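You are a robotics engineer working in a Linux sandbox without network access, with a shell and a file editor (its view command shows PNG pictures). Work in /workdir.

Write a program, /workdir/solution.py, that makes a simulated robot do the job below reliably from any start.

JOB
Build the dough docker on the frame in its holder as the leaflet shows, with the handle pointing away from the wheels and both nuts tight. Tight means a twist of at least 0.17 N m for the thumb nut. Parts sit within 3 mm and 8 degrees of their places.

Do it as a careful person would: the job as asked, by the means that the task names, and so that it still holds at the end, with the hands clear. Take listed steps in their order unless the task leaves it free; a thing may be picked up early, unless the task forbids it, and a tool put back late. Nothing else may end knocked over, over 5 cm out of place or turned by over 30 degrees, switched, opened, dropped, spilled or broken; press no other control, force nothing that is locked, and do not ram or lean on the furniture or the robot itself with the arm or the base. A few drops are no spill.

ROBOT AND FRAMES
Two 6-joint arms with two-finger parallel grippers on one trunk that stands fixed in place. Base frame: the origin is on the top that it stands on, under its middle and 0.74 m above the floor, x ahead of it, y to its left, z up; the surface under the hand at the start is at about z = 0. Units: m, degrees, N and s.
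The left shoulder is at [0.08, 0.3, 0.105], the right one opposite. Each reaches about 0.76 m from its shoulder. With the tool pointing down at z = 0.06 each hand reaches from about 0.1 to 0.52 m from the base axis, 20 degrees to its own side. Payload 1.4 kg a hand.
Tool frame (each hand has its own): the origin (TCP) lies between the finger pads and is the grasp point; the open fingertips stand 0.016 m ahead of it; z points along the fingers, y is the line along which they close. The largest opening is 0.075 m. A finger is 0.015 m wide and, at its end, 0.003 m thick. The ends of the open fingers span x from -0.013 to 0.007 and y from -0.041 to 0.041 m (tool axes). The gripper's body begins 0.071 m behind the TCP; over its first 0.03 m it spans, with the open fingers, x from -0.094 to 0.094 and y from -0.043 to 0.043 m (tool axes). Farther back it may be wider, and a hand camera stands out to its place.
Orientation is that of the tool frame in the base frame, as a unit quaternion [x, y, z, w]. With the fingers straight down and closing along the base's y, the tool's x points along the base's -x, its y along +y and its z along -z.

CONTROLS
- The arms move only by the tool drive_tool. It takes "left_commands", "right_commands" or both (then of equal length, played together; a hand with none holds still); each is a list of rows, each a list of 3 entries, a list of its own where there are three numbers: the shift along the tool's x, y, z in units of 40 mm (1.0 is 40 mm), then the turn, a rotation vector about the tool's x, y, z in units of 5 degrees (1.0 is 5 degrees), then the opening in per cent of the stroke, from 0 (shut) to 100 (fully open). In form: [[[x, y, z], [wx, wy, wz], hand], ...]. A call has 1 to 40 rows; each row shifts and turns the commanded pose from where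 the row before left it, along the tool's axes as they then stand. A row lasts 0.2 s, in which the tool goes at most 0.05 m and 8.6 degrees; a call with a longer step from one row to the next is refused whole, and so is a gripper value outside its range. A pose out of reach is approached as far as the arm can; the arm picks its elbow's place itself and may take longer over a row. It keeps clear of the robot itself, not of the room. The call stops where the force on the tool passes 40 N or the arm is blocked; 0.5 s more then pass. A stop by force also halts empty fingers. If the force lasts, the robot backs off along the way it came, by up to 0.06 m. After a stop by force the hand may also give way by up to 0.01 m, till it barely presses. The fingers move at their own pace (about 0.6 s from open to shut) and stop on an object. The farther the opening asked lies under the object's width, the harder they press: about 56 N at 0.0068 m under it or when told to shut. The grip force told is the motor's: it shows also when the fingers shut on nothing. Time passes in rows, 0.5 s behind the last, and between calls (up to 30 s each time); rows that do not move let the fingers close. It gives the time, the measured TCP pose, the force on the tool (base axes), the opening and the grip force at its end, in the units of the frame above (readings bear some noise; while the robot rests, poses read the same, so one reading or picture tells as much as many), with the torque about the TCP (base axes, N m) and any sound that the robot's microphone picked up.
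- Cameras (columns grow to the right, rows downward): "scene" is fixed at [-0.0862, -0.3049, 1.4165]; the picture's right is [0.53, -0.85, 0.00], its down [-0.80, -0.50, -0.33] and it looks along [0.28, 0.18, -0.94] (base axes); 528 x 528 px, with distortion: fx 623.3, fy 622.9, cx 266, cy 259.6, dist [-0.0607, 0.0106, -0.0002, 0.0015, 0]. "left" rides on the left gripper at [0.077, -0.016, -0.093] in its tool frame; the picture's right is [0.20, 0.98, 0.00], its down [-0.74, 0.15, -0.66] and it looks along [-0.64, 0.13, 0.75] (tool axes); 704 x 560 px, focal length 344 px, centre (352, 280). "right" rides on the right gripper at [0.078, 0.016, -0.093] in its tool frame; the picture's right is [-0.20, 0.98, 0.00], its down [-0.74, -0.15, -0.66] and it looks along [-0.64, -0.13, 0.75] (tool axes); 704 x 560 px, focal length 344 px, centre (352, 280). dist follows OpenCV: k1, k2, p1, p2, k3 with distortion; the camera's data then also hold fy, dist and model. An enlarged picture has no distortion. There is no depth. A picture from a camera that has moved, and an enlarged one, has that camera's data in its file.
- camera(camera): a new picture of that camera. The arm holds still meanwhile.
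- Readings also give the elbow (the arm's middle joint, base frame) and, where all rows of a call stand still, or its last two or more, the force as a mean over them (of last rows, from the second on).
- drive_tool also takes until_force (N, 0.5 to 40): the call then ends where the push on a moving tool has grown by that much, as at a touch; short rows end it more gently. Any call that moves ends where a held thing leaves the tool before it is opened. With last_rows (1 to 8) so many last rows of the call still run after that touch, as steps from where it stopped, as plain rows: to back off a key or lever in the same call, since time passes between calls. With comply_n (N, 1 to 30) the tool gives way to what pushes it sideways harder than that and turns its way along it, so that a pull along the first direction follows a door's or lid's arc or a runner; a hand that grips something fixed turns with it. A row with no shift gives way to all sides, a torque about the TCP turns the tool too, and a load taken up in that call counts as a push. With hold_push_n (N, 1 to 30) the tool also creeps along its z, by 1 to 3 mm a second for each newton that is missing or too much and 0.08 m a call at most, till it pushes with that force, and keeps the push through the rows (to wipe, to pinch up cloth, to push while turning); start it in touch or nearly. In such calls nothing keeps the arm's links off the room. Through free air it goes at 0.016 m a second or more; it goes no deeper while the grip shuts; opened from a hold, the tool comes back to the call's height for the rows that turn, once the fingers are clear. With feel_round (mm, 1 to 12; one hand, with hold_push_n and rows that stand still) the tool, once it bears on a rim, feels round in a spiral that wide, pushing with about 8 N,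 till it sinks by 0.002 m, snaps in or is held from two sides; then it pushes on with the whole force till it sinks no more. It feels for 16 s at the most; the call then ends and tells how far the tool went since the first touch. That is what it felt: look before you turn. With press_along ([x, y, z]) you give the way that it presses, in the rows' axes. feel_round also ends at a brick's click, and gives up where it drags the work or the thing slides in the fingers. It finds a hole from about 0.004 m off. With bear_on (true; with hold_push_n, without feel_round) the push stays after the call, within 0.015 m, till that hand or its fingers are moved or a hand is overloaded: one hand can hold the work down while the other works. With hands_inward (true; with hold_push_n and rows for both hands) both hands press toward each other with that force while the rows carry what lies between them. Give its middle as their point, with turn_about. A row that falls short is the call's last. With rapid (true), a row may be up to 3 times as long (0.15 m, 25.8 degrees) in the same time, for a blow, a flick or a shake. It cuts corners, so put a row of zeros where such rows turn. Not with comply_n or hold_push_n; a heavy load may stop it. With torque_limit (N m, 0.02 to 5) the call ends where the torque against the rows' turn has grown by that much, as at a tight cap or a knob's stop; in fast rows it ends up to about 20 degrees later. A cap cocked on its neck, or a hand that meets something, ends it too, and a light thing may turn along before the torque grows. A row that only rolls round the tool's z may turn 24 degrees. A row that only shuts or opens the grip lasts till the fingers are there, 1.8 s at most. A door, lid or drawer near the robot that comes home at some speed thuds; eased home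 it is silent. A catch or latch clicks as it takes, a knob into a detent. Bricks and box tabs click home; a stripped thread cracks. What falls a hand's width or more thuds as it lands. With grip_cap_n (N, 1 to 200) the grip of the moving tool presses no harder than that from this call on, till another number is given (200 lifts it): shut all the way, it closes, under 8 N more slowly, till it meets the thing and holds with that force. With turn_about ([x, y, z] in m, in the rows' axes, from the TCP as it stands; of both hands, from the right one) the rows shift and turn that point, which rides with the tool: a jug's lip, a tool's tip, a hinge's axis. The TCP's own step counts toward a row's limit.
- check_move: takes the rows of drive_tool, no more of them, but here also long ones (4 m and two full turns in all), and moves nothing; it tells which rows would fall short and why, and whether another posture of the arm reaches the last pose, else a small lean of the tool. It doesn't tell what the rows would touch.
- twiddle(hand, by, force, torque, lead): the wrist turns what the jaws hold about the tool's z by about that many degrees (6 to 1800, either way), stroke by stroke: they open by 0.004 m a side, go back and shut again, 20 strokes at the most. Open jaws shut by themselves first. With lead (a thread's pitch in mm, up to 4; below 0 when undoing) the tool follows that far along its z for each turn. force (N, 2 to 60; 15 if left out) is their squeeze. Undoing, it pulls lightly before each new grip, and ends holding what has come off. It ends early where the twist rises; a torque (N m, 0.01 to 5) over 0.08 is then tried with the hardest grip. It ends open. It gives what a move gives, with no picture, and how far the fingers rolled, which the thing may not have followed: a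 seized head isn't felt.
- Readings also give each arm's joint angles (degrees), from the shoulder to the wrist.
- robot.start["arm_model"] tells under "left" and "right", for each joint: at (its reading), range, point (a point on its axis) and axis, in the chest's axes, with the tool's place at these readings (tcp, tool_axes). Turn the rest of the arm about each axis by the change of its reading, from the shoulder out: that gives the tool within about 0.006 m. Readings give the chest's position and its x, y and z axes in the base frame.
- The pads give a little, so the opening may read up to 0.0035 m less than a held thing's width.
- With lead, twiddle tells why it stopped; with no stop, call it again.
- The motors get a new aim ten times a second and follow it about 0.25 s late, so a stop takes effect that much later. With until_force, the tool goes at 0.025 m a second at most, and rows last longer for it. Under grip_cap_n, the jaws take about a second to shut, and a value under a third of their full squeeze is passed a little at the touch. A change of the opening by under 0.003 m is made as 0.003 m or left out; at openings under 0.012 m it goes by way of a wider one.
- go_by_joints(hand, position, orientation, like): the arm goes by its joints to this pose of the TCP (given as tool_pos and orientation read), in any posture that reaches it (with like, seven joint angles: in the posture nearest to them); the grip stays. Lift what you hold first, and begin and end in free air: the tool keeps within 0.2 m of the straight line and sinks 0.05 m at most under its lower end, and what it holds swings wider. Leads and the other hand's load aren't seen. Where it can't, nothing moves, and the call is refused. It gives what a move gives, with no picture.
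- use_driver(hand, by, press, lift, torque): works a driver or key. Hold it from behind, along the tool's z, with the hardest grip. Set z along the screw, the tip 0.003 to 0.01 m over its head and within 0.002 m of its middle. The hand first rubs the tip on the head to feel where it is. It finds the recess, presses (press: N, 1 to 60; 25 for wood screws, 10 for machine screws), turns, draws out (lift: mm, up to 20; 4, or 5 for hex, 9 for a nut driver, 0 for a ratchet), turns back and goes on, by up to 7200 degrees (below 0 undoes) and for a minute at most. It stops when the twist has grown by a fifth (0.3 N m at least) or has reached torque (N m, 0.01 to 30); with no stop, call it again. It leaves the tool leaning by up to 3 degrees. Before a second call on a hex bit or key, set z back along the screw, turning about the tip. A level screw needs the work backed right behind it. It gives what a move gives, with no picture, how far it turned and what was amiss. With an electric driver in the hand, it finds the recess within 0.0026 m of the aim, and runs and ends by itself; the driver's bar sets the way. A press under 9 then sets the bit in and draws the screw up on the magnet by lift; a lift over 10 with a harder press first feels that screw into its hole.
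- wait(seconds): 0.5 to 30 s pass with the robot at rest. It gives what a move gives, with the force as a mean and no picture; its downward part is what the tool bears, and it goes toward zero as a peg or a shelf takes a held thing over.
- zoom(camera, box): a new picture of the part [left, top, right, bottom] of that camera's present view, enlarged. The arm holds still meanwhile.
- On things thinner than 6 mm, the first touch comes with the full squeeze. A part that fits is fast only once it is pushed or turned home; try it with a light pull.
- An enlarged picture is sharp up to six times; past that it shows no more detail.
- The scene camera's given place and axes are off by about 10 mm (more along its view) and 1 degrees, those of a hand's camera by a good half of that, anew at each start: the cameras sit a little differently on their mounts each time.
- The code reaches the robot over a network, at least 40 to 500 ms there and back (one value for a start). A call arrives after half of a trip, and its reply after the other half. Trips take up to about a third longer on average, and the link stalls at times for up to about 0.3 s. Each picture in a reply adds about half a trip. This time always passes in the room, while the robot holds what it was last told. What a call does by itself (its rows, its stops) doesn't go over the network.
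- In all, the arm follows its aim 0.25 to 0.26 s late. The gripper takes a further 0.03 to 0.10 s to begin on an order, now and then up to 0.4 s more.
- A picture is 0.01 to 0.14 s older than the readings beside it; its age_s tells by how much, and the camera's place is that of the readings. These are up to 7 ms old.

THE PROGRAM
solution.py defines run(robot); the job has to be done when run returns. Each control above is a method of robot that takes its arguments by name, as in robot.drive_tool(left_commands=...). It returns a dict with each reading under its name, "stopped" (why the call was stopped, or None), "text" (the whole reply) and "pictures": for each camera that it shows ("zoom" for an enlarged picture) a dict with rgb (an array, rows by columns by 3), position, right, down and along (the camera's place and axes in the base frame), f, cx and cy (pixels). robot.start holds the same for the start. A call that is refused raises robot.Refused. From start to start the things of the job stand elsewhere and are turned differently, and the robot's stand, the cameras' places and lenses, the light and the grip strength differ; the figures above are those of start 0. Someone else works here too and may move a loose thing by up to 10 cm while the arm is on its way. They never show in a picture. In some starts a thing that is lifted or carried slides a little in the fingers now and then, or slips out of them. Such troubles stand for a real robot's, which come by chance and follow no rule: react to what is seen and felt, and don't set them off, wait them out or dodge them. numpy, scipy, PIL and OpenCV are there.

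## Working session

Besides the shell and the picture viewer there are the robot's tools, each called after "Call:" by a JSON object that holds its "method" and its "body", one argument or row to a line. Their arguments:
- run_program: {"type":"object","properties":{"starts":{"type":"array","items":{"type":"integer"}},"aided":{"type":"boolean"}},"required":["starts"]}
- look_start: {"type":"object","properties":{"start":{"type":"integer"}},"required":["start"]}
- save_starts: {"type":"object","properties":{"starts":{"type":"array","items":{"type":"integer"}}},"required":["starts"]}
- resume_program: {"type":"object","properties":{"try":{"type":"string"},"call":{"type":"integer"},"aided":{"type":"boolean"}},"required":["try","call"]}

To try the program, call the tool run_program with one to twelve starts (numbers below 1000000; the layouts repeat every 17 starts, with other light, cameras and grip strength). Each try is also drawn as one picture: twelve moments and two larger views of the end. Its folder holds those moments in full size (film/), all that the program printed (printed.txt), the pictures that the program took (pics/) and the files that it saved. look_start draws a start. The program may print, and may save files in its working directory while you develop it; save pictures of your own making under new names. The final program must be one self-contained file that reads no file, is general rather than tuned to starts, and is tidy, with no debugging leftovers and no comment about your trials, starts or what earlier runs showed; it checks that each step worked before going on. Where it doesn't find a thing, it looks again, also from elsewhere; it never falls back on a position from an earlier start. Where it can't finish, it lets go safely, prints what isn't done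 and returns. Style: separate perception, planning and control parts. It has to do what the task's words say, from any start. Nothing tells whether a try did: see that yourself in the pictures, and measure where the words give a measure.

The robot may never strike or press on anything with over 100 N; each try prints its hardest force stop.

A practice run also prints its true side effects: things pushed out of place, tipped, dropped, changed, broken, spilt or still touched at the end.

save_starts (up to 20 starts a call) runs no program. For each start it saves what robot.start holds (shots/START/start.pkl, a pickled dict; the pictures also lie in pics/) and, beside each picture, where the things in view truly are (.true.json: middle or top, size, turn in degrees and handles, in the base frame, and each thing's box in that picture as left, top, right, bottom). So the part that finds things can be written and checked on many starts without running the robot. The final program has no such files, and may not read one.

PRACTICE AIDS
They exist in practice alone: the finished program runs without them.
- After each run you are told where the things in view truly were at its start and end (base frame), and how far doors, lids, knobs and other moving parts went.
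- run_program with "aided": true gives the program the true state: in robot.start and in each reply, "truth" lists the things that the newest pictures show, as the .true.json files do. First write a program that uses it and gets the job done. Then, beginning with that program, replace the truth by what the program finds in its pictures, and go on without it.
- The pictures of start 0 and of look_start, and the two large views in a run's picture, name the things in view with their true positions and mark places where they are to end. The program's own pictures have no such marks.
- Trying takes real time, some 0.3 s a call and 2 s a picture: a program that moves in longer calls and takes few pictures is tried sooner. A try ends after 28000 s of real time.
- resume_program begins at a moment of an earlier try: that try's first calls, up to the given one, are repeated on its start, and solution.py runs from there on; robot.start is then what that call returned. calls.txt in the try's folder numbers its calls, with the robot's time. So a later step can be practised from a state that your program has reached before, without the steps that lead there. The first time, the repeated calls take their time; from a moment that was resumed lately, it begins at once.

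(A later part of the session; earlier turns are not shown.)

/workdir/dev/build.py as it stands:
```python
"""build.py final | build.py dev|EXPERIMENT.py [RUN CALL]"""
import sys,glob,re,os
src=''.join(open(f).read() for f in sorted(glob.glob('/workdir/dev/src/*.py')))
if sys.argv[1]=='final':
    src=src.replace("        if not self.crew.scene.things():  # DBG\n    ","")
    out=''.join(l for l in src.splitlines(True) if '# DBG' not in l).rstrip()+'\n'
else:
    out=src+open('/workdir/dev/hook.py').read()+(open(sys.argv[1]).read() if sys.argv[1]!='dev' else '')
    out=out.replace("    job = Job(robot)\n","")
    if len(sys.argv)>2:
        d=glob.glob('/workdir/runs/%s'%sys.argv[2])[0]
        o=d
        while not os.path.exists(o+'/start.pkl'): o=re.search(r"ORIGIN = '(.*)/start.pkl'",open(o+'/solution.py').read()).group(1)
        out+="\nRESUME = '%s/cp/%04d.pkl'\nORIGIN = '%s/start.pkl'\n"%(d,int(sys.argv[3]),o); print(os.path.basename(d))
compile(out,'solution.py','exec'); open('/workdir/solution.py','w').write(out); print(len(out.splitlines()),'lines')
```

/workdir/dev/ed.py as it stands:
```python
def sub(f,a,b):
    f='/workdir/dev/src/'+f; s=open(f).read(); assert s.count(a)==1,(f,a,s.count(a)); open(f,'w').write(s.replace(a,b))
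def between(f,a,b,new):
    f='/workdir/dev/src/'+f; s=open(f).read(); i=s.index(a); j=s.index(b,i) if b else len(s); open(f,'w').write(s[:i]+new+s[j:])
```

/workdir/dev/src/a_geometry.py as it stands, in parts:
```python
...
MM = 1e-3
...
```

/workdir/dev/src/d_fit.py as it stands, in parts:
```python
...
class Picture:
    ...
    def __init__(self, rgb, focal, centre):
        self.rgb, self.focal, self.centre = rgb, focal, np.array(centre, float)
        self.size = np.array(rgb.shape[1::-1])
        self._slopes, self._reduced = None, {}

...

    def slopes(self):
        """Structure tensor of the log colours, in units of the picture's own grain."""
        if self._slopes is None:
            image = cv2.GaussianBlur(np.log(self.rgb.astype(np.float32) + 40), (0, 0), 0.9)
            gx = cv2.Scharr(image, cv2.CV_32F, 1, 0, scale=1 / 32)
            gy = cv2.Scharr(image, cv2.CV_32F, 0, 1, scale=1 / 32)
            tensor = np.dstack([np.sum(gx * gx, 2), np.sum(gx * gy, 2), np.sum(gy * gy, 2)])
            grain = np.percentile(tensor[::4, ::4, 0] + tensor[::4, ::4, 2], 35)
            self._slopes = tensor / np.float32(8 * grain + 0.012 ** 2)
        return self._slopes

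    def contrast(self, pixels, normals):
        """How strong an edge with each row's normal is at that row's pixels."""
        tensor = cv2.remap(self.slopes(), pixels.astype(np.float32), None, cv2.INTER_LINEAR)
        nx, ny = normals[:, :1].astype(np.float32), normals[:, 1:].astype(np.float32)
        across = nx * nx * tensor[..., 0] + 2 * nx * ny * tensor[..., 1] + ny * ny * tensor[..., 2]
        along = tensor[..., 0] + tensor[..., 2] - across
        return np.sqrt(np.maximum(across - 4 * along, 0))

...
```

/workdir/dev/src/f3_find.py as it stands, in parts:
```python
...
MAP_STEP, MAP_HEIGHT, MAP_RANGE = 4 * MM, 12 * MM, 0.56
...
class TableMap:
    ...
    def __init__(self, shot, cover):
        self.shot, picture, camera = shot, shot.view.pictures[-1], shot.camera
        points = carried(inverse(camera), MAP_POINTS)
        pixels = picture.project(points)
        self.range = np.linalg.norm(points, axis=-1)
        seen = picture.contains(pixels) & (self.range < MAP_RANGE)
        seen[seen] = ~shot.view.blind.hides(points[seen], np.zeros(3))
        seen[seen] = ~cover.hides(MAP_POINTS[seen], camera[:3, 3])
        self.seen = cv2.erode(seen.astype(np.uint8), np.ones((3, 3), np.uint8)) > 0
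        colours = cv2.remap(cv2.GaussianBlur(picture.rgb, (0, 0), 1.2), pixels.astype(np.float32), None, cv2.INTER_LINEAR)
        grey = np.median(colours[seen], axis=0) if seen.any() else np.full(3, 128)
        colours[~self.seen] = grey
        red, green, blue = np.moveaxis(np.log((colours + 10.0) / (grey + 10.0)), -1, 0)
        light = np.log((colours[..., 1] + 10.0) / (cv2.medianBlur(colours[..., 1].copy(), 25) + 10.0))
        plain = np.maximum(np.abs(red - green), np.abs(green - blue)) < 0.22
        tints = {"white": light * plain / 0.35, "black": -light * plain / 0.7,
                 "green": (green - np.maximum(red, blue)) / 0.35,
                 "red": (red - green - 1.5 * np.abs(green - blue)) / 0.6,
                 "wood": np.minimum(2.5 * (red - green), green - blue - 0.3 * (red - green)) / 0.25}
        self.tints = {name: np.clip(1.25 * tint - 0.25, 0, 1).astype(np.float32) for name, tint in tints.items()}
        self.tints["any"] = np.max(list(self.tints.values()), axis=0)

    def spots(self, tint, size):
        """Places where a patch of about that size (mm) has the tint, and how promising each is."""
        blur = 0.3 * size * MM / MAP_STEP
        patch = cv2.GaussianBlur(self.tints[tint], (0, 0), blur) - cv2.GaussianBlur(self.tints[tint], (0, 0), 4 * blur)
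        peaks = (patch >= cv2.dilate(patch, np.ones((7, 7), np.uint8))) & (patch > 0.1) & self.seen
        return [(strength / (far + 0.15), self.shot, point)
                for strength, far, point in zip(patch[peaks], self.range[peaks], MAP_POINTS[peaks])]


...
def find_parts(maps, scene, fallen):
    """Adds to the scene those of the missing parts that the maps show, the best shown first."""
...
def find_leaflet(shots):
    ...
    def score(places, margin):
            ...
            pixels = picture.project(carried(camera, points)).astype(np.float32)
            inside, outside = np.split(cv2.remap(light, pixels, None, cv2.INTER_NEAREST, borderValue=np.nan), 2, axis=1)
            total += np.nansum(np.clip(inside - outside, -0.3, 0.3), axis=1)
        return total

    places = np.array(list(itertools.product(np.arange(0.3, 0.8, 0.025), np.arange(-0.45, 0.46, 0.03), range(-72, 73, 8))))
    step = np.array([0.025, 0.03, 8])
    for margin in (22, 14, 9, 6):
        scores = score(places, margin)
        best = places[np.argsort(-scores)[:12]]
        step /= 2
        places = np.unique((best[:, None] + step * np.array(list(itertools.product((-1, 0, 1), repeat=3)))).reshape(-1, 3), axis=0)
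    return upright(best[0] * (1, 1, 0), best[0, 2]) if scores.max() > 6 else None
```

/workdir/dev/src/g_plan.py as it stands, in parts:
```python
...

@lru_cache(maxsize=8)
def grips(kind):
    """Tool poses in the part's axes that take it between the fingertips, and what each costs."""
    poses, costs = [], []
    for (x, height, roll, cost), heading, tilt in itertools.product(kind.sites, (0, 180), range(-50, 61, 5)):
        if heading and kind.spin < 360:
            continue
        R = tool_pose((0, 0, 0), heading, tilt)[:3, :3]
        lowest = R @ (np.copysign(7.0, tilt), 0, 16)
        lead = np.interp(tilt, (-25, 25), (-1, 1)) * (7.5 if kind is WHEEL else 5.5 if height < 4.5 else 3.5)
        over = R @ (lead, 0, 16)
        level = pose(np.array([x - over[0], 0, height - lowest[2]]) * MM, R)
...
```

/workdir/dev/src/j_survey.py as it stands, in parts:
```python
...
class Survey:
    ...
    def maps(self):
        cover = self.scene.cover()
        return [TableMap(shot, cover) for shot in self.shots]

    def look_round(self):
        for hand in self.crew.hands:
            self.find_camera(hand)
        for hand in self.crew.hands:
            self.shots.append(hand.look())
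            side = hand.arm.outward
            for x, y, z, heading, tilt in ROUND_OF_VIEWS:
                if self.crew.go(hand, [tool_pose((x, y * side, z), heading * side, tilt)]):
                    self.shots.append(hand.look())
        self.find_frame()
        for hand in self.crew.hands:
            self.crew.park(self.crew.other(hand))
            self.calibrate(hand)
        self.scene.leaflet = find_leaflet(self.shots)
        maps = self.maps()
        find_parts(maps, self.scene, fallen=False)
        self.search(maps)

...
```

```bash
cd /workdir/runs && sed -n 172,200p 022_start7/log.txt | cut -c1-220; echo; sed -n 352,368p 020_start0/log.txt | cut -c1-220; echo; sed -n 92,108p 020_start7/log.txt | cut -c1-220; grep -h " held " */log.txt | awk '{print}' | python3 -c "
import sys,re
n=0
for l in sys.stdin:
    m=re.findall(r'\[([^\]]*)\]',l)
    if len(m)>=2:
        a=[abs(float(x)) for x in m[0].split()]; b=[abs(float(x)) for x in m[1].split()]
        if max(a)>4 or max(b)>8: n+=1; print(l[:150].rstrip()) if n<25 else 0
print(n)"
```

```text
 749  1072 STROKE 17 119 of 120 23.0 47.0 [0.  0.4 0.6] [0.03, 0.07, 0.12] nut [450 -34 149] y55 t0 | frame [450 -60  81] y-91 t0
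 752  1077 POST 0.59 300 0.56 [-25.6   0.2 141.4] lean [0.9 0.1] seat 141.0
 753  1091 STROKE 18 118 of 120 23.2 37.9 [-0.9  1.3 -0.5] [-0.01, 0.04, 0.36] nut [448 -34 149] y-24 t1 | frame [449 -60  82] y-91 t1
 755  1092 POST 0.62 304 0.53 [-26.3  -0.1 141.3] lean [-0.3 -0.4] seat 141.0
 757  1097 POST 0.58 302 0.55 [-25.7   0.3 141.3] lean [0.5 0.3] seat 141.0
 758  1100   > stopped in row 5 (right hand): the torque grew by the amount asked; the commanded pose is now the measured one
 758  1100 STROKE 19 3 of 120 21.8 34.6 [0. 0. 0.] [0.19, -0.04, -0.02] nut [449 -34 149] y-22 t0 | frame [450 -60  81] y-89 t0
 761  1102 POST 0.57 301 0.56 [-25.8   0.3 141.4] lean [0.7 0.2] seat 141.0
 762  1109   > stopped in row 24 (right hand): the held thing left the tool; the commanded pose is now the measured one
 762  1109 STROKE 20 78 of 120 15.8 0.3 [0. 0. 0.] [-0.02, 0.03, -0.03] nut [442 -34 150] y-24 t4 | frame [446 -60  82] y-90 t4
 765  1113 POST 0.57 300 0.58 [-25.6   0.3 141.4] lean [0.7 0.2] seat 141.0
 766  1116   > stopped in row 4 (right hand): the torque grew by the amount asked; the commanded pose is now the measured one
 766  1116 STROKE 21 3 of 120 21.7 32.5 [0. 0. 0.] [0.08, 0.01, 0.01] nut [450 -34 149] y-24 t0 | frame [450 -60  81] y-90 t0
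 769  1118 POST 0.59 301 0.57 [-25.7   0.3 141.4] lean [0.7 0.2] seat 141.0
 770  1121   > stopped in row 5 (right hand): the torque grew by the amount asked; the commanded pose is now the measured one
 770  1121 STROKE 22 4 of 120 21.8 32.4 [0. 0. 0.] [0.11, -0.05, -0.04] nut [449 -33 149] y-24 t0 | frame [450 -60  81] y-89 t0
 772  1123 checkpoint step 772 real 1476 cpu 43
 772  1123 PLAN thumb nut on the square post, 120 mm up right [ 0.3 -0.3] -20/35 5.5 True
 775  1127 sight thumb nut 0.63 [-4.4  1.8  5.9] est-true [-4.6  1.7  5.4] yaw 0.0 true tilt 0 est 0.0
 777  1128 sight thumb nut 0.62 [-1.1 -0.2  0.4] est-true [-5.8  1.4  5.8] yaw 0.0 true tilt 0 est 0.0
 778  1131    settle [0.6 0.7 0.2]
 779  1131 sight thumb nut 0.55 [ 5.6 -1.2 -4.3] est-true [-0.1  0.2  1.5] yaw 0.0 true tilt 0 est 0.0
 780  1132    settle [-0.5 -0.5 -0.1]
 781  1134 gripped 23.3 21.4
 783  1135 held 0.5 295 [-0.6 -0.2 -0.2] [-0.  -1.2  0. ] est-true [-0.9 -0.6  2.1] yaw 0.0 true tilt 0 est 1.0
 783  1135 seat 80/34 5.39
 788  1144 held 0.64 284 [ 0.5  0.2 -0.2] [-0.3 -0.2 -0. ] est-true [0.3 1.1 0.7] yaw -0.0 true tilt 2 est 0.4
 788  1144 frame 0.58 939 [ 26.8  -0.3 167.8] lean [-0.   0.6] est-true [ 0.6  1.9 -0.1] yaw -0.4 true tilt 0 est 0.3
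 789  1144 watch 0.53 0.61 167 [ 27.6   4.5 167. ] lean [-2.1 -0.8]

 404   439    settle [0.3 0.6 2.3]
 405   439 sight handle 0.67 [-2.5 -1.8 -0.3] est-true [-1.4  2.1  1.5] yaw -0.4 true tilt 0 est 0.0
 406   440    settle [-1.3  0.9 -1.6]
 407   441    settle [ 0.2 -0.  -1. ]
 408   443 gripped 25.6 22.4
 410   444 held 0.66 259 [-0.9  0.3  1. ] [1.  1.  0.7] est-true [-0.8  1.8  2.2] yaw 0.3 true tilt 0 est 1.2
 410   444 seat 89/34 0.68
 412   447   > stopped in row 6 (right hand): the held thing left the tool; the commanded pose is now the measured one
 412   447 SETBACK stopped in row 6 (right hand): the held thing left the tool; the commanded pose is now the measured one
 415   450 glance right [ 0.3 -0.1  0.2] 40/15 1
 418   454 glance right [ 0.3 -0.1  0.2] 110/15 1
 418   454 found handle 0.71 [362.4  44.7] 90 est-true [-1.6  1.7  0. ] yaw 0.4 true tilt 90 est 90.0
 418   454 SETBACK no hand can take it where it is thought to lie
 421   459 glance right [ 0.3 -0.1  0.2] 110/15 1
 421   459 found handle 0.65 [361.6  49.1] 0 est-true [-2.4  6.1  0. ] yaw 0.7 true tilt 90 est 0.0
 421   459 PLAN handle on the square post, 43 mm up right [0.4 0.1] 81/35 1.1 True
 424   465 sight handle 0.61 [ 2.4 -1.7 -0.1] est-true [-1.1  4.6 -0.1] yaw -0.4 true tilt 90 est 0.0

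 221   289    settle [ 0.8 -0.6  0.9]
 222   290    settle [ 1.3 -0.3  0.1]
 223   291    settle [ 0.6 -0.  -0.5]
 225   292 held 0.55 351 [-0. -0.  0.] [-0.1 -0.1 -0.6] est-true [ 1.4 -1.2  0.5] yaw 0.4 true tilt 0 est 0.2
 225   292 frame 0.58 389 [-25.7   0.  124.6] lean [0.1 0.1] est-true [ 1.3 -0.9  0.4] yaw 0.1 true tilt 0 est 0.1
 226   292 watch 0.69 0.59 267 [-26.5   0.6 124.3] lean [-0.1  0.2]
 226   292 fused [-25.8  -0.  124.5] lean [0.  0.1] true mid [-26.    0.  131.5] tilt 0 frame tilt 0
 226   292 EDGE 133.0 None 124.55 [-0.8 -0.6  2.1]
 227   294 down 126 [-0.1 -0.4  1.6] [-2.9, 2.8, -2.4] wheel [450 -34 132] y-40 t0 | frame [450 -60  81] y-90 t0
 228   295   > heard: thud
 229   295 POST 0.51 37 0.63 [-26.2   0.2  21.4] lean [-0.8  0.9] seat 21.0
 232   302 checkpoint step 232 real 462 cpu 34
 232   302 PLAN spacer ring on the round post, 14 mm up left [ 0.4 -0.2] -50/40 0.8 True
 235   305 sight spacer ring 0.75 [-0.7 -0.6  1.4] est-true [ 1.  -1.2  1.4] yaw 0.0 true tilt 0 est 0.0
 236   307    settle [ 0.5 -1.2  1.6]
 237   308    settle [ 0.2 -0.8  0. ]
 238   308 sight spacer ring 0.72 [-0.3 -0.  -0.3] est-true [ 0.7 -1.2  1.1] yaw 0.0 true tilt 0 est 0.0
 124   134 held 0.36 155 [-0.68  0.02 -2.37] [ 0.05 16.07 -0.08] [0.55 0.11 0.03 0.25 0.24 3.98] est-true [ 2.15  0.25 -2.32] yaw 0.0 true tilt 1 est
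 374   404 held 0.49 140 [-0.98 -1.27  0.4 ] [ 0.83  9.2  -0.  ] [0.3  0.06 0.03 0.12 0.18 3.98] est-true [ 3.98 -1.72 -0.09] yaw -0.0 true tilt 1 est
 434   472 held 0.09 143 [-1.26 -5.75  0.06] [ 2.35  4.92 -0.  ] [0.3  0.1  0.16 0.2  0.59 3.98] est-true [-3.38 26.11 36.35] yaw -0.0 true tilt 0 est
 436   475 held 0.15 83 [ 4.01 -2.98  4.16] [ 0.17 -3.53 -0.02] [0.85 0.2  0.5  0.65 2.12 3.98] est-true [ -1.14 -63.29 218.12] yaw 0.0 true tilt 0 es
 443   483 held 0.23 158 [ 0.51  0.27 -4.15] [ 4.5  -0.98 -0.02] [0.26 0.14 0.12 0.24 0.32 3.98] est-true [  2.06   2.42 129.35] yaw 0.0 true tilt 0 e
 450   489 held 0.18 167 [ 2.    4.24 -2.64] [7.52 5.92 0.01] [0.47 0.13 0.1  0.25 0.4  3.98] est-true [  2.59   6.4  112.8 ] yaw -0.0 true tilt 0 est
 453   493 held 0.21 163 [-2.1   7.51 -2.41] [ 3.76 -2.65 -0.  ] [0.33 0.09 0.11 0.25 0.43 3.98] est-true [  2.71   8.95 102.4 ] yaw 0.0 true tilt 0 e
 501   551 held 0.54 179 [ 2.39 -0.84  0.69] [0.74 8.28 0.02] [0.32 0.05 0.03 0.19 0.22 3.98] est-true [2.26 1.9  1.65] yaw -0.0 true tilt 1 est 8.0
 527   587 held 0.24 203 [ 0.48 -1.95 -1.78] [-5.66  9.55 -0.05] [0.86 0.15 0.09 0.34 0.38 3.98] est-true [-97.8  241.67 150.9 ] yaw -0.0 true tilt 18
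 532   599 held 0.17 174 [ 6.28 -4.37  1.94] [-2.19  2.47 -0.  ] [0.79 0.15 0.14 0.65 0.43 3.98] est-true [-88.59 240.14 150.11] yaw 0.0 true tilt 180
  67    86 held 0.71 62 [ 3.55  2.07 -4.53] [0.04 7.29 2.17] est-true [ 0.84 -4.55 -3.03] yaw 2.1 true tilt 0 est 7.4Traceback (most recent call last):
  File "<string>", line 7, in <module>
    a=[abs(float(x)) for x in m[0].split()]; b=[abs(float(x)) for x in m[1].split()]
           ~~~~~^^^
ValueError: could not convert string to float: '0.4515,'
```

```bash
cd /workdir/dev && python build.py dev
```

```text
2621 lines
```

Call:
{"method": "run_program", "body": {
  "starts": [119,120,121,122,123,124,125,127,128,129,131,132],
  "aided": true
}}

```text
start 119: the program did not end by itself; ended at 89 s after 94 calls; force stops 0; side effects: none; picture: runs/026_start119/film.png
truly, at the start (base frame, m): docker wheel middle [0.524, -0.135, 0.007], turned 58.0 degrees; spacer ring middle [0.41, 0.391, 0.005], turned -180.0 degrees; docker wheel middle [0.266, 0.417, 0.007], turned 150.0 degrees; spacer ring middle [0.305, 0.243, 0.005], turned 13.0 degrees; docker wheel middle [0.233, 0.193, 0.007], turned 3.0 degrees; spacer ring middle [0.366, 0.233, 0.005], turned -22.0 degrees; docker wheel middle [0.312, 0.147, 0.007], turned -101.0 degrees; spacer ring middle [0.312, 0.311, 0.005], turned 64.0 degrees; docker wheel middle [0.445, 0.131, 0.007], turned -150.0 degrees; long sleeve middle [0.366, -0.412, 0.021], turned -48.0 degrees; long sleeve middle [0.593, -0.406, 0.021], turned -81.0 degrees; docker handle middle [0.405, -0.136, 0.013], turned 98.0 degrees; top link middle [0.345, -0.22, 0.016], turned -90.0 degrees; thumb nut middle [0.501, -0.296, 0.009], turned 165.0 degrees;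 thumb nut middle [0.287, -0.088, 0.009], turned 102.0 degrees; docker frame middle [0.45, -0.01, 0.081], turned -90.0 degrees
truly, at the end (base frame, m): docker wheel middle [0.524, -0.135, 0.007], turned 58.0 degrees; spacer ring middle [0.41, 0.391, 0.005], turned -180.0 degrees; docker wheel middle [0.266, 0.417, 0.007], turned 150.0 degrees; spacer ring middle [0.305, 0.243, 0.005], turned 13.0 degrees; docker wheel middle [0.233, 0.193, 0.007], turned 3.0 degrees; spacer ring middle [0.366, 0.233, 0.005], turned -22.0 degrees; docker wheel middle [0.312, 0.147, 0.007], turned -101.0 degrees; spacer ring middle [0.312, 0.311, 0.005], turned 64.0 degrees; docker wheel middle [0.445, 0.131, 0.007], turned -150.0 degrees; long sleeve middle [0.366, -0.412, 0.021], turned -48.0 degrees; long sleeve middle [0.593, -0.406, 0.021], turned -81.0 degrees; docker handle middle [0.405, -0.136, 0.013], turned 98.0 degrees; top link middle [0.345, -0.22, 0.016], turned -90.0 degrees; thumb nut middle [0.501, -0.296, 0.009], turned 165.0 degrees; docker frame middle [0.45, -0.01, 0.081], turned -90.0 degrees; leaflet middle [0.688, -0.044, 0.133], turned -90.0 degrees

start 120: the program ran to its end; ended at 1588 s after 796 calls; force stops 0; side effects: none; picture: runs/026_start120/film.png
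truly, at the start (base frame, m): docker wheel middle [0.453, 0.191, 0.007], turned -119.0 degrees; spacer ring middle [0.306, 0.27, 0.005], turned 156.0 degrees; docker wheel middle [0.262, 0.0, 0.007], turned -136.0 degrees; spacer ring middle [0.466, 0.109, 0.005], turned 133.0 degrees; docker wheel middle [0.378, 0.353, 0.007], turned -110.0 degrees; spacer ring middle [0.621, 0.353, 0.005], turned 134.0 degrees; docker wheel middle [0.377, 0.065, 0.007], turned 175.0 degrees; spacer ring middle [0.519, 0.323, 0.005], turned 30.0 degrees; docker wheel middle [0.35, 0.477, 0.007], turned 41.0 degrees; long sleeve middle [0.345, -0.003, 0.021], turned -95.0 degrees; long sleeve middle [0.545, -0.261, 0.021], turned 147.0 degrees; docker handle middle [0.459, -0.185, 0.013], turned -81.0 degrees; top link middle [0.339, -0.226, 0.016], turned -91.0 degrees; thumb nut middle [0.548, -0.043, 0.009], turned -52.0 degrees; thumb nut middle [0.38, -0.351, 0.009], turned -157.0 degrees; docker frame middle [0.45, -0.01, 0.081], turned -90.0 degrees
truly, at the end (base frame, m): docker wheel middle [0.45, 0.016, 0.028], turned -134.0 degrees; spacer ring middle [0.45, 0.016, 0.111], turned 125.0 degrees; docker wheel middle [0.45, 0.016, 0.099], turned -103.0 degrees; spacer ring middle [0.45, 0.016, 0.064], turned 123.0 degrees; docker wheel middle [0.45, 0.016, 0.123], turned -140.0 degrees; spacer ring middle [0.45, 0.016, 0.04], turned 89.0 degrees; docker wheel middle [0.45, 0.016, 0.052], turned -174.0 degrees; spacer ring middle [0.45, 0.016, 0.087], turned -17.0 degrees; docker wheel middle [0.45, 0.016, 0.076], turned -31.0 degrees; long sleeve middle [0.449, -0.036, 0.111], turned -104.0 degrees; long sleeve middle [0.45, -0.037, 0.042], turned -154.0 degrees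; docker handle middle [0.449, -0.092, 0.077], turned -90.0 degrees; top link middle [0.449, -0.01, 0.137], turned -91.0 degrees; thumb nut middle [0.45, -0.036, 0.149], turned -71.0 degrees; thumb nut middle [0.45, 0.016, 0.149], turned -77.0 degrees; feed bridge middle [0.23, 0.87, 0.045], turned -93.0 degrees
wheel on the round post, 96 mm up: the wheel does not go onto its post
The dough docker is built, and both nuts are tight.

start 121: the simulator could not run this start; take another

start 122: the program ran to its end; ended at 1394 s after 811 calls; force stops 0; side effects: none; picture: runs/026_start122/film.png
truly, at the start (base frame, m): docker wheel middle [0.345, 0.069, 0.007], turned 13.0 degrees; docker wheel middle [0.346, 0.2, 0.007], turned 124.0 degrees; spacer ring middle [0.43, 0.272, 0.005], turned -82.0 degrees; docker wheel middle [0.383, 0.411, 0.007], turned -4.0 degrees; docker wheel middle [0.466, 0.346, 0.007], turned -171.0 degrees; spacer ring middle [0.315, 0.36, 0.005], turned -98.0 degrees; docker wheel middle [0.596, 0.286, 0.007], turned 66.0 degrees; long sleeve middle [0.46, -0.436, 0.021], turned 81.0 degrees; long sleeve middle [0.406, -0.328, 0.021], turned -123.0 degrees; docker handle middle [0.234, -0.285, 0.013], turned 99.0 degrees; top link middle [0.345, -0.27, 0.016], turned -90.0 degrees; thumb nut middle [0.36, -0.159, 0.009], turned -123.0 degrees; docker frame middle [0.45, -0.06, 0.081], turned -90.0 degrees; leaflet middle [0.6, 0.009, 0.133], turned -84.0 degrees
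truly, at the end (base frame, m): docker wheel middle [0.451, -0.034, 0.076], turned -15.0 degrees; spacer ring middle [0.45, -0.033, 0.04], turned -14.0 degrees; docker wheel middle [0.45, -0.033, 0.028], turned 104.0 degrees; spacer ring middle [0.451, -0.034, 0.087], turned -122.0 degrees; docker wheel middle [0.451, -0.034, 0.123], turned -81.0 degrees; spacer ring middle [0.451, -0.034, 0.064], turned -29.0 degrees; docker wheel middle [0.451, -0.034, 0.052], turned 140.0 degrees; spacer ring middle [0.451, -0.034, 0.111], turned -154.0 degrees; docker wheel middle [0.451, -0.034, 0.099], turned 32.0 degrees; long sleeve middle [0.45, -0.085, 0.111], turned 119.0 degrees; long sleeve middle [0.451, -0.086, 0.042], turned -73.0 degrees; docker handle middle [0.451, -0.142, 0.077], turned -90.0 degrees; top link middle [0.45, -0.06, 0.137], turned -91.0 degrees; thumb nut middle [0.45, -0.086, 0.149], turned -77.0 degrees; thumb nut middle [0.45, -0.034, 0.149], turned -174.0 degrees; feed bridge middle [0.23, 0.82, 0.045], turned -93.0 degrees
handle on the square post, 43 mm up: the handle is not where it was seen
The dough docker is built, and both nuts are tight.

start 123: the simulator could not run this start; take another

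start 124: the program ran to its end; ended at 1528 s after 765 calls; force stops 0; side effects: none; picture: runs/026_start124/film.png
truly, at the start (base frame, m): docker wheel middle [0.326, 0.272, 0.007], turned 77.0 degrees; spacer ring middle [0.427, 0.12, 0.005], turned 160.0 degrees; docker wheel middle [0.434, 0.492, 0.007], turned 41.0 degrees; spacer ring middle [0.33, 0.177, 0.005], turned 118.0 degrees; docker wheel middle [0.194, 0.418, 0.007], turned 172.0 degrees; spacer ring middle [0.643, 0.263, 0.005], turned 160.0 degrees; docker wheel middle [0.457, 0.224, 0.007], turned -115.0 degrees; spacer ring middle [0.385, 0.215, 0.005], turned -91.0 degrees; docker wheel middle [0.633, 0.367, 0.007], turned 120.0 degrees; long sleeve middle [0.11, -0.19, 0.021], turned -117.0 degrees; long sleeve middle [0.395, -0.045, 0.021], turned 175.0 degrees; docker handle middle [0.435, -0.27, 0.013], turned 102.0 degrees; top link middle [0.343, -0.214, 0.016], turned -90.0 degrees; thumb nut middle [0.522, -0.191, 0.009], turned 60.0 degrees; thumb nut middle [0.424, -0.426, 0.009], turned 23.0 degrees; docker frame middle [0.45, -0.01, 0.081], turned -90.0 degrees
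truly, at the end (base frame, m): docker wheel middle [0.45, 0.016, 0.076], turned 39.0 degrees; spacer ring middle [0.45, 0.016, 0.087], turned 150.0 degrees; docker wheel middle [0.45, 0.016, 0.099], turned -40.0 degrees; spacer ring middle [0.45, 0.017, 0.04], turned 108.0 degrees; docker wheel middle [0.45, 0.016, 0.123], turned 79.0 degrees; spacer ring middle [0.45, 0.016, 0.111], turned 140.0 degrees; docker wheel middle [0.45, 0.017, 0.028], turned -138.0 degrees; spacer ring middle [0.45, 0.016, 0.064], turned -111.0 degrees; docker wheel middle [0.45, 0.017, 0.052], turned 68.0 degrees; long sleeve middle [0.45, -0.036, 0.111], turned -120.0 degrees; long sleeve middle [0.45, -0.036, 0.042], turned -165.0 degrees; docker handle middle [0.45, -0.092, 0.077], turned -90.0 degrees; top link middle [0.45, -0.01, 0.137], turned -90.0 degrees; thumb nut middle [0.45, -0.036, 0.149], turned 72.0 degrees; thumb nut middle [0.45, 0.016, 0.149], turned 93.0 degrees; feed bridge middle [0.23, 0.87, 0.045], turned -93.0 degrees
The dough docker is built, and both nuts are tight.

start 125: the program ran to its end; ended at 1661 s after 760 calls; force stops 0; side effects: none; picture: runs/026_start125/film.png
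truly, at the start (base frame, m): docker wheel middle [0.29, 0.108, 0.007], turned -140.0 degrees; spacer ring middle [0.281, -0.056, 0.005], turned 148.0 degrees; docker wheel middle [0.432, 0.445, 0.007], turned 169.0 degrees; spacer ring middle [0.514, 0.227, 0.005], turned 137.0 degrees; docker wheel middle [0.512, 0.136, 0.007], turned 16.0 degrees; spacer ring middle [0.436, 0.189, 0.005], turned 52.0 degrees; docker wheel middle [0.256, 0.214, 0.007], turned 80.0 degrees; docker wheel middle [0.559, 0.322, 0.007], turned -31.0 degrees; long sleeve middle [0.422, -0.149, 0.021], turned -111.0 degrees; long sleeve middle [0.264, -0.127, 0.021], turned 58.0 degrees; docker handle middle [0.494, -0.29, 0.013], turned 174.0 degrees; top link middle [0.346, -0.212, 0.016], turned -87.0 degrees; thumb nut middle [0.383, -0.314, 0.009], turned 23.0 degrees; thumb nut middle [0.321, 0.004, 0.009], turned -167.0 degrees; docker frame middle [0.45, -0.01, 0.081], turned -90.0 degrees; leaflet middle [0.69, -0.022, 0.133], turned -91.0 degrees
truly, at the end (base frame, m): docker wheel middle [0.45, 0.016, 0.099], turned -147.0 degrees; spacer ring middle [0.449, 0.016, 0.064], turned 169.0 degrees; docker wheel middle [0.45, 0.016, 0.076], turned 104.0 degrees; spacer ring middle [0.45, 0.016, 0.04], turned 107.0 degrees; docker wheel middle [0.45, 0.016, 0.028], turned 7.0 degrees; spacer ring middle [0.45, 0.016, 0.111], turned 42.0 degrees; docker wheel middle [0.45, 0.016, 0.123], turned 40.0 degrees; spacer ring middle [0.45, 0.016, 0.087], turned -112.0 degrees; docker wheel middle [0.45, 0.016, 0.052], turned -66.0 degrees; long sleeve middle [0.45, -0.035, 0.111], turned -87.0 degrees; long sleeve middle [0.45, -0.036, 0.042], turned 69.0 degrees; docker handle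 middle [0.45, -0.092, 0.077], turned -90.0 degrees; top link middle [0.45, -0.01, 0.137], turned -90.0 degrees; thumb nut middle [0.45, -0.036, 0.149], turned 57.0 degrees; thumb nut middle [0.45, 0.016, 0.149], turned -119.0 degrees; feed bridge middle [0.23, 0.87, 0.045], turned -93.0 degrees
The dough docker is built, and both nuts are tight.

start 127: the simulator could not run this start; take another

start 128: the program ran to its end; ended at 1693 s after 782 calls; force stops 0; side effects: none; picture: runs/026_start128/film.png
truly, at the start (base frame, m): docker wheel middle [0.516, 0.452, 0.007], turned 69.0 degrees; spacer ring middle [0.384, 0.265, 0.005], turned -133.0 degrees; docker wheel middle [0.309, 0.321, 0.007], turned 159.0 degrees; spacer ring middle [0.55, 0.252, 0.005], turned -92.0 degrees; docker wheel middle [0.578, 0.169, 0.007], turned -159.0 degrees; spacer ring middle [0.488, 0.219, 0.005], turned 13.0 degrees; docker wheel middle [0.513, 0.322, 0.007], turned 68.0 degrees; long sleeve middle [0.525, -0.504, 0.021], turned 127.0 degrees; long sleeve middle [0.351, -0.375, 0.021], turned 78.0 degrees; docker handle middle [0.44, -0.184, 0.013], turned -130.0 degrees; top link middle [0.346, -0.221, 0.016], turned -88.0 degrees; thumb nut middle [0.269, -0.159, 0.009], turned 123.0 degrees; thumb nut middle [0.496, -0.328, 0.009], turned 58.0 degrees; docker frame middle [0.45, -0.01, 0.081], turned -90.0 degrees; leaflet middle [0.651, -0.109, 0.133], turned -87.0 degrees
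truly, at the end (base frame, m): docker wheel middle [0.45, 0.016, 0.123], turned -6.0 degrees; spacer ring middle [0.45, 0.016, 0.111], turned -79.0 degrees; docker wheel middle [0.45, 0.016, 0.052], turned -4.0 degrees; spacer ring middle [0.45, 0.016, 0.064], turned -163.0 degrees; docker wheel middle [0.45, 0.016, 0.099], turned 103.0 degrees; spacer ring middle [0.45, 0.016, 0.087], turned -128.0 degrees; docker wheel middle [0.45, 0.016, 0.028], turned 179.0 degrees; spacer ring middle [0.45, 0.016, 0.04], turned -17.0 degrees; docker wheel middle [0.45, 0.016, 0.076], turned 32.0 degrees; long sleeve middle [0.45, -0.036, 0.042], turned -153.0 degrees; long sleeve middle [0.45, -0.036, 0.111], turned 140.0 degrees; docker handle middle [0.45, -0.092, 0.077], turned -90.0 degrees; top link middle [0.45, -0.01, 0.137], turned -90.0 degrees; thumb nut middle [0.45, 0.016, 0.149], turned -171.0 degrees; thumb nut middle [0.45, -0.036, 0.149], turned 121.0 degrees
The dough docker is built, and both nuts are tight.

start 129: the program ran to its end; ended at 1346 s after 760 calls; force stops 0; side effects: none; picture: runs/026_start129/film.png
truly, at the start (base frame, m): docker wheel middle [0.377, 0.097, 0.007], turned 146.0 degrees; spacer ring middle [0.292, 0.058, 0.005], turned 99.0 degrees; docker wheel middle [0.655, 0.279, 0.007], turned 44.0 degrees; spacer ring middle [0.294, -0.052, 0.005], turned 93.0 degrees; docker wheel middle [0.363, 0.224, 0.007], turned 121.0 degrees; spacer ring middle [0.509, 0.193, 0.005], turned 108.0 degrees; docker wheel middle [0.398, 0.359, 0.007], turned -85.0 degrees; spacer ring middle [0.536, 0.114, 0.005], turned 111.0 degrees; long sleeve middle [0.285, -0.132, 0.021], turned 138.0 degrees; long sleeve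 middle [0.492, -0.247, 0.021], turned -169.0 degrees; docker handle middle [0.478, -0.406, 0.013], turned 42.0 degrees; top link middle [0.345, -0.22, 0.016], turned -90.0 degrees; thumb nut middle [0.52, -0.125, 0.009], turned -92.0 degrees; thumb nut middle [0.537, -0.305, 0.009], turned -23.0 degrees; docker frame middle [0.45, -0.01, 0.081], turned -90.0 degrees; leaflet middle [0.684, -0.01, 0.133], turned -90.0 degrees
truly, at the end (base frame, m): docker wheel middle [0.449, 0.016, 0.028], turned 151.0 degrees; spacer ring middle [0.45, 0.016, 0.111], turned 110.0 degrees; docker wheel middle [0.45, 0.016, 0.123], turned 5.0 degrees; spacer ring middle [0.449, 0.016, 0.087], turned 114.0 degrees; docker wheel middle [0.45, 0.016, 0.099], turned 115.0 degrees; spacer ring middle [0.449, 0.016, 0.064], turned 89.0 degrees; docker wheel middle [0.45, 0.016, 0.076], turned -137.0 degrees; spacer ring middle [0.45, 0.016, 0.04], turned 93.0 degrees; docker wheel middle [0.45, 0.016, 0.052], turned 141.0 degrees; long sleeve middle [0.45, -0.035, 0.111], turned 139.0 degrees; long sleeve middle [0.45, -0.036, 0.042], turned -126.0 degrees; docker handle middle [0.451, -0.092, 0.077], turned -89.0 degrees; top link middle [0.45, -0.01, 0.137], turned -90.0 degrees; thumb nut middle [0.45, -0.036, 0.149], turned -135.0 degrees; thumb nut middle [0.45, 0.016, 0.149], turned 36.0 degrees
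The dough docker is built, and both nuts are tight.

start 131: the program ran to its end; ended at 1451 s after 734 calls; force stops 0; side effects: none; picture: runs/026_start131/film.png
truly, at the start (base frame, m): docker wheel middle [0.415, 0.255, 0.007], turned -134.0 degrees; spacer ring middle [0.352, 0.129, 0.005], turned -21.0 degrees; docker wheel middle [0.512, 0.154, 0.007], turned 73.0 degrees; spacer ring middle [0.313, 0.028, 0.005], turned 73.0 degrees; docker wheel middle [0.302, 0.466, 0.007], turned 110.0 degrees; spacer ring middle [0.514, 0.38, 0.005], turned 50.0 degrees; docker wheel middle [0.318, 0.217, 0.007], turned 123.0 degrees; spacer ring middle [0.296, 0.297, 0.005], turned 144.0 degrees; docker wheel middle [0.224, 0.345, 0.007], turned -37.0 degrees; long sleeve middle [0.364, -0.012, 0.021], turned -39.0 degrees; long sleeve middle [0.38, -0.065, 0.021], turned -71.0 degrees; docker handle middle [0.194, -0.101, 0.013], turned 91.0 degrees; top link middle [0.345, -0.17, 0.016], turned -90.0 degrees; thumb nut middle [0.54, -0.354, 0.009], turned -146.0 degrees; thumb nut middle [0.47, -0.462, 0.009], turned 31.0 degrees; docker frame middle [0.45, 0.04, 0.081], turned -90.0 degrees
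truly, at the end (base frame, m): docker wheel middle [0.451, 0.066, 0.099], turned -138.0 degrees; spacer ring middle [0.45, 0.066, 0.111], turned -21.0 degrees; docker wheel middle [0.451, 0.066, 0.076], turned 78.0 degrees; spacer ring middle [0.451, 0.066, 0.064], turned 93.0 degrees; docker wheel middle [0.45, 0.067, 0.028], turned 43.0 degrees; spacer ring middle [0.45, 0.067, 0.04], turned 11.0 degrees; docker wheel middle [0.45, 0.067, 0.052], turned 115.0 degrees; spacer ring middle [0.451, 0.066, 0.087], turned 114.0 degrees; docker wheel middle [0.45, 0.066, 0.123], turned -102.0 degrees; long sleeve middle [0.451, 0.014, 0.042], turned -38.0 degrees; long sleeve middle [0.451, 0.015, 0.111], turned -60.0 degrees; docker handle middle [0.45, -0.042, 0.077], turned -90.0 degrees; top link middle [0.451, 0.04, 0.137], turned -90.0 degrees; thumb nut middle [0.45, 0.014, 0.149], turned -71.0 degrees; thumb nut middle [0.45, 0.066, 0.149], turned -158.0 degrees
The dough docker is built, and both nuts are tight.

start 132: the program did not end by itself; ended at 107 s after 110 calls; force stops 0; side effects: dk wheel4 is still touched; picture: runs/026_start132/film.png
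truly, at the start (base frame, m): docker wheel middle [0.234, 0.101, 0.007], turned -137.0 degrees; spacer ring middle [0.504, 0.031, 0.005], turned 84.0 degrees; docker wheel middle [0.412, -0.243, 0.007], turned 112.0 degrees; spacer ring middle [0.368, 0.199, 0.005], turned -166.0 degrees; docker wheel middle [0.13, 0.039, 0.007], turned -46.0 degrees; spacer ring middle [0.132, 0.164, 0.005], turned -54.0 degrees; docker wheel middle [0.331, -0.155, 0.007], turned -152.0 degrees; spacer ring middle [0.2, 0.202, 0.005], turned -117.0 degrees; docker wheel middle [0.419, 0.12, 0.007], turned -62.0 degrees; long sleeve middle [0.353, 0.015, 0.021], turned -25.0 degrees; long sleeve middle [0.382, -0.111, 0.021], turned 4.0 degrees; docker handle middle [0.669, -0.461, 0.013], turned -69.0 degrees; top link middle [0.534, -0.264, 0.016], turned -41.0 degrees; thumb nut middle [0.391, -0.32, 0.009], turned -55.0 degrees; thumb nut middle [0.564, -0.156, 0.009], turned -68.0 degrees; docker frame middle [0.467, -0.042, 0.081], turned -45.0 degrees
truly, at the end (base frame, m): docker wheel middle [0.234, 0.101, 0.007], turned -137.0 degrees; spacer ring middle [0.504, 0.031, 0.005], turned 84.0 degrees; docker wheel middle [0.412, -0.243, 0.007], turned 112.0 degrees; spacer ring middle [0.368, 0.199, 0.005], turned -166.0 degrees; docker wheel middle [0.13, 0.039, 0.007], turned -46.0 degrees; spacer ring middle [0.132, 0.164, 0.005], turned -54.0 degrees; docker wheel middle [0.331, -0.155, 0.007], turned -152.0 degrees; spacer ring middle [0.2, 0.202, 0.005], turned -117.0 degrees; docker wheel middle [0.449, -0.025, 0.177], turned -71.0 degrees; long sleeve middle [0.353, 0.015, 0.021], turned -25.0 degrees; long sleeve middle [0.382, -0.111, 0.021], turned 4.0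 degrees; docker handle middle [0.669, -0.461, 0.013], turned -69.0 degrees; top link middle [0.534, -0.264, 0.016], turned -41.0 degrees; thumb nut middle [0.391, -0.32, 0.009], turned -55.0 degrees; thumb nut middle [0.564, -0.156, 0.009], turned -68.0 degrees; docker frame middle [0.467, -0.042, 0.081], turned -45.0 degrees
```

```bash
cd /workdir/runs; for s in 119 132 121 123 127; do echo "== $s"; ls 026_start$s 2>/dev/null | tr '\n' ' '; echo; tail -5 026_start$s/log.txt 2>/dev/null | cut -c1-220; tail -3 026_start$s/printed.txt 2>/dev/null| cut -c1-300; tail -2 026_start$s/calls.txt 2>/dev/null | cut -c1-200; done; for s in 120 122 124 125 128 129 131; do tail -1 026_start$s/log.txt; done; dmesg 2>/dev/null | tail -5; df -h /workdir | tail -1; free -m
```

```text
== 119
calls.txt film film.png log.txt pics printed.txt solution.py start.pkl 
  94    88 found spacer ring 0.72 [368.5 232.1] 0 est-true [ 2.5 -0.9  0. ] yaw -0.0 true tilt 0 est 0.0
  94    88 found spacer ring 0.71 [406.  393.8] 0 est-true [-4.   2.8  0. ] yaw 0.0 true tilt 0 est 0.0
  94    88 found spacer ring 0.7 [311.5 312. ] 0 est-true [-0.5  1.   0. ] yaw -0.0 true tilt 0 est 0.0
  94    88 found sleeve 0.74 [ 369.2 -414.8] 0 est-true [ 3.2 -2.8  0.5] yaw 0.0 true tilt 0 est 0.0
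  94    88 found sleeve 0.69 [ 596.6 -404.8] 0 est-true [3.6 1.2 0.5] yaw -0.0 true tilt 0 est 0.0
93 88.5 s zoom
94 88.7 s camera
== 132
calls.txt cp dbg film film.png log.txt pics printed.txt solution.py start.pkl 
 103   100 sight wheel 0.68 [-0.  -0.3 -0.9] est-true [-1.5 -2.3 -1.6] yaw -0.3 true tilt 0 est 0.0
 104   101    settle [ 0.2 -0.3  0.3]
 105   103 gripped 34.8 20.2
 107   104 held 0.61 346 [ 0.3  0.3 -0.6] [ 0.3  0.3 -0.1] est-true [-0.4 -2.5 -0.5] yaw -0.4 true tilt 1 est 0.9
 107   104 seat -35/40 1.49
109 106.9 s drive_tool
110 107.0 s zoom
== 121
log.txt pics printed.txt solution.py start.pkl 
  86    82 calib right 0.62 354 107
  90    86 calib right 0.61 358 114
  94    90 calib right 0.59 333 92
  94    90 errors [ 0.3  0.  -0.1  1.3 -2.5  2.9 -0.1  0.2 -0.8  0.4  0.   0.1] [400.9 -60.  -90.1]
  94    90 found handle 0.72 [ 190.9 -113. ] 0 est-true [-0.1  4.   0. ] yaw 0.8 true tilt 0 est 0.0
== 123
log.txt pics printed.txt solution.py start.pkl 
  86    90 calib right 0.51 420 100
  90    95 calib right 0.62 436 156
  94    99 calib right 0.52 374 70
  94    99 errors [-0.6  0.2  0.1  0.8  1.5 -2.4  0.2 -0.4 -1.   0.7 -0.3 -0. ] [451.1  -9.6 -90.1]
  94    99 found handle 0.73 [ 417.5 -283. ] 0 est-true [2.5 0.  0. ] yaw -1.0 true tilt 0 est 0.0
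== 127
log.txt pics printed.txt solution.py start.pkl 
  86    84 calib right 0.63 366 123
  90    89 calib right 0.55 368 93
  94    92 calib right 0.55 331 71
  94    92 errors [-0.1  0.   0.3 -1.1  0.8 -1.6  0.2 -0.3 -0.8  0.2 -0.1 -0. ] [450.7  -9.9 -90. ]
  94    92 found handle 0.77 [ 425.  -462.8] 0 est-true [-0.  -0.8  0. ] yaw 0.2 true tilt 0 est 0.0
 796  1588 END real 5343 cpu 206
 811  1394 END real 5091 cpu 204
 765  1528 END real 5178 cpu 188
 760  1661 END real 5535 cpu 196
 782  1693 END real 5219 cpu 193
 760  1346 END real 4923 cpu 194
 734  1451 END real 5101 cpu 185
/dev/vda        252G  7.3G   74G   9% /
               total        used        free      shared  buff/cache   available
Mem:            3984         378        2863          13         979        3606
Swap:              0           0           0
```

```bash
cd /workdir/dev && export OMP_NUM_THREADS=1 && cat > /tmp/e7.py <<'E'
import sys; sys.path.insert(0,'/workdir/dev')
from ed import *
sub('d_fit.py','self._slopes, self._reduced = None, {}','self._reduced = {}')
between('d_fit.py','    def slopes(self):','    def contrast(','''    @lru_cache(maxsize=8)
    def slopes(self):
        """Structure tensor of the log colours, in units of the picture's own grain."""
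        image = cv2.GaussianBlur(np.log(self.rgb.astype(np.float32) + 40), (0, 0), 0.9)
        gx = cv2.Scharr(image, cv2.CV_32F, 1, 0, scale=1 / 32)
        gy = cv2.Scharr(image, cv2.CV_32F, 0, 1, scale=1 / 32)
        tensor = np.dstack([cv2.transform(product, np.ones((1, 3))) for product in (gx * gx, gx * gy, gy * gy)])
        grain = np.percentile(tensor[::4, ::4, 0] + tensor[::4, ::4, 2], 35)
        return tensor / np.float32(8 * grain + 0.012 ** 2)

''')
sub('f3_find.py','scores = score(places, margin)','scores = np.concatenate([score(batch, margin) for batch in np.array_split(places, 12)])')
sub('j_survey.py','''        maps = self.maps()
        find_parts(maps, self.scene, fallen=False)
''','''        maps, self.shots = self.maps(), []
        find_parts(maps, self.scene, fallen=False)
''')
sub('f3_find.py','self.range = np.linalg.norm(points, axis=-1)','self.range = np.linalg.norm(points, axis=-1).astype(np.float32)')
sub('f3_find.py',"np.clip(1.25 * tint - 0.25, 0, 1).astype(np.float32)","np.clip(1.25 * tint - 0.25, 0, 1).astype(np.float16)")
sub('f3_find.py','''        blur = 0.3 * size * MM / MAP_STEP
        patch = cv2.GaussianBlur(self.tints[tint], (0, 0), blur) - cv2.GaussianBlur(self.tints[tint], (0, 0), 4 * blur)
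''','''        image, blur = self.tints[tint].astype(np.float32), 0.3 * size * MM / MAP_STEP
        patch = cv2.GaussianBlur(image, (0, 0), blur) - cv2.GaussianBlur(image, (0, 0), 4 * blur)
''')
E
python /tmp/e7.py; sed -i 's/^m=sv.maps(); mem(.maps.); find_parts/m=None; m=sv.maps(); mem("maps"); find_parts/' t52.py; python t52.py 026_start120
```

```text
loaded rss 97 peak 97 cpu 0.3
job rss 101 peak 101 cpu 0.3
22 shots rss 138 peak 138 cpu 0.7
leaflet rss 150 peak 157 cpu 1.2
maps rss 183 peak 188 cpu 2.2
holder rss 231 peak 231 cpu 7.9
calib rss 224 peak 236 cpu 8.6
leaflet rss 224 peak 236 cpu 9.2
maps rss 224 peak 236 cpu 10.1
parts 15 rss 268 peak 293 cpu 24.8
plan wheel rss 268 peak 293 cpu 25.3
plan sleeve rss 268 peak 293 cpu 26.1
plan handle rss 268 peak 293 cpu 26.3
plan thumb nut rss 268 peak 293 cpu 26.5
overlooks rss 268 peak 293 cpu 26.6
```

```bash
cd /workdir/runs && grep -n "SETBACK\|PUSH\|TOUCH\|glance\|stopped\|heard" 026_start1{20,22,24,25,28,29,31}/log.txt | grep -v "STROKE\|torque grew" | cut -c5-190
```

```text
start120/log.txt:386: 416   599 SETBACK the wheel does not go onto its post
start120/log.txt:474: 500   731 TOUCH right 30/35
start122/log.txt:74: 133   126   > heard: thud
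start122/log.txt:455: 492   582 SETBACK the handle is not where it was seen
start122/log.txt:456: 495   588 glance right [ 0.2 -0.4  0.1] 50/0 1
start124/log.txt:72: 131   187   > heard: thud
start125/log.txt:424: 464   771 TOUCH right 30/30
start128/log.txt:73: 133   191   > heard: thud
start129/log.txt:404: 457   558 TOUCH right 30/30
```

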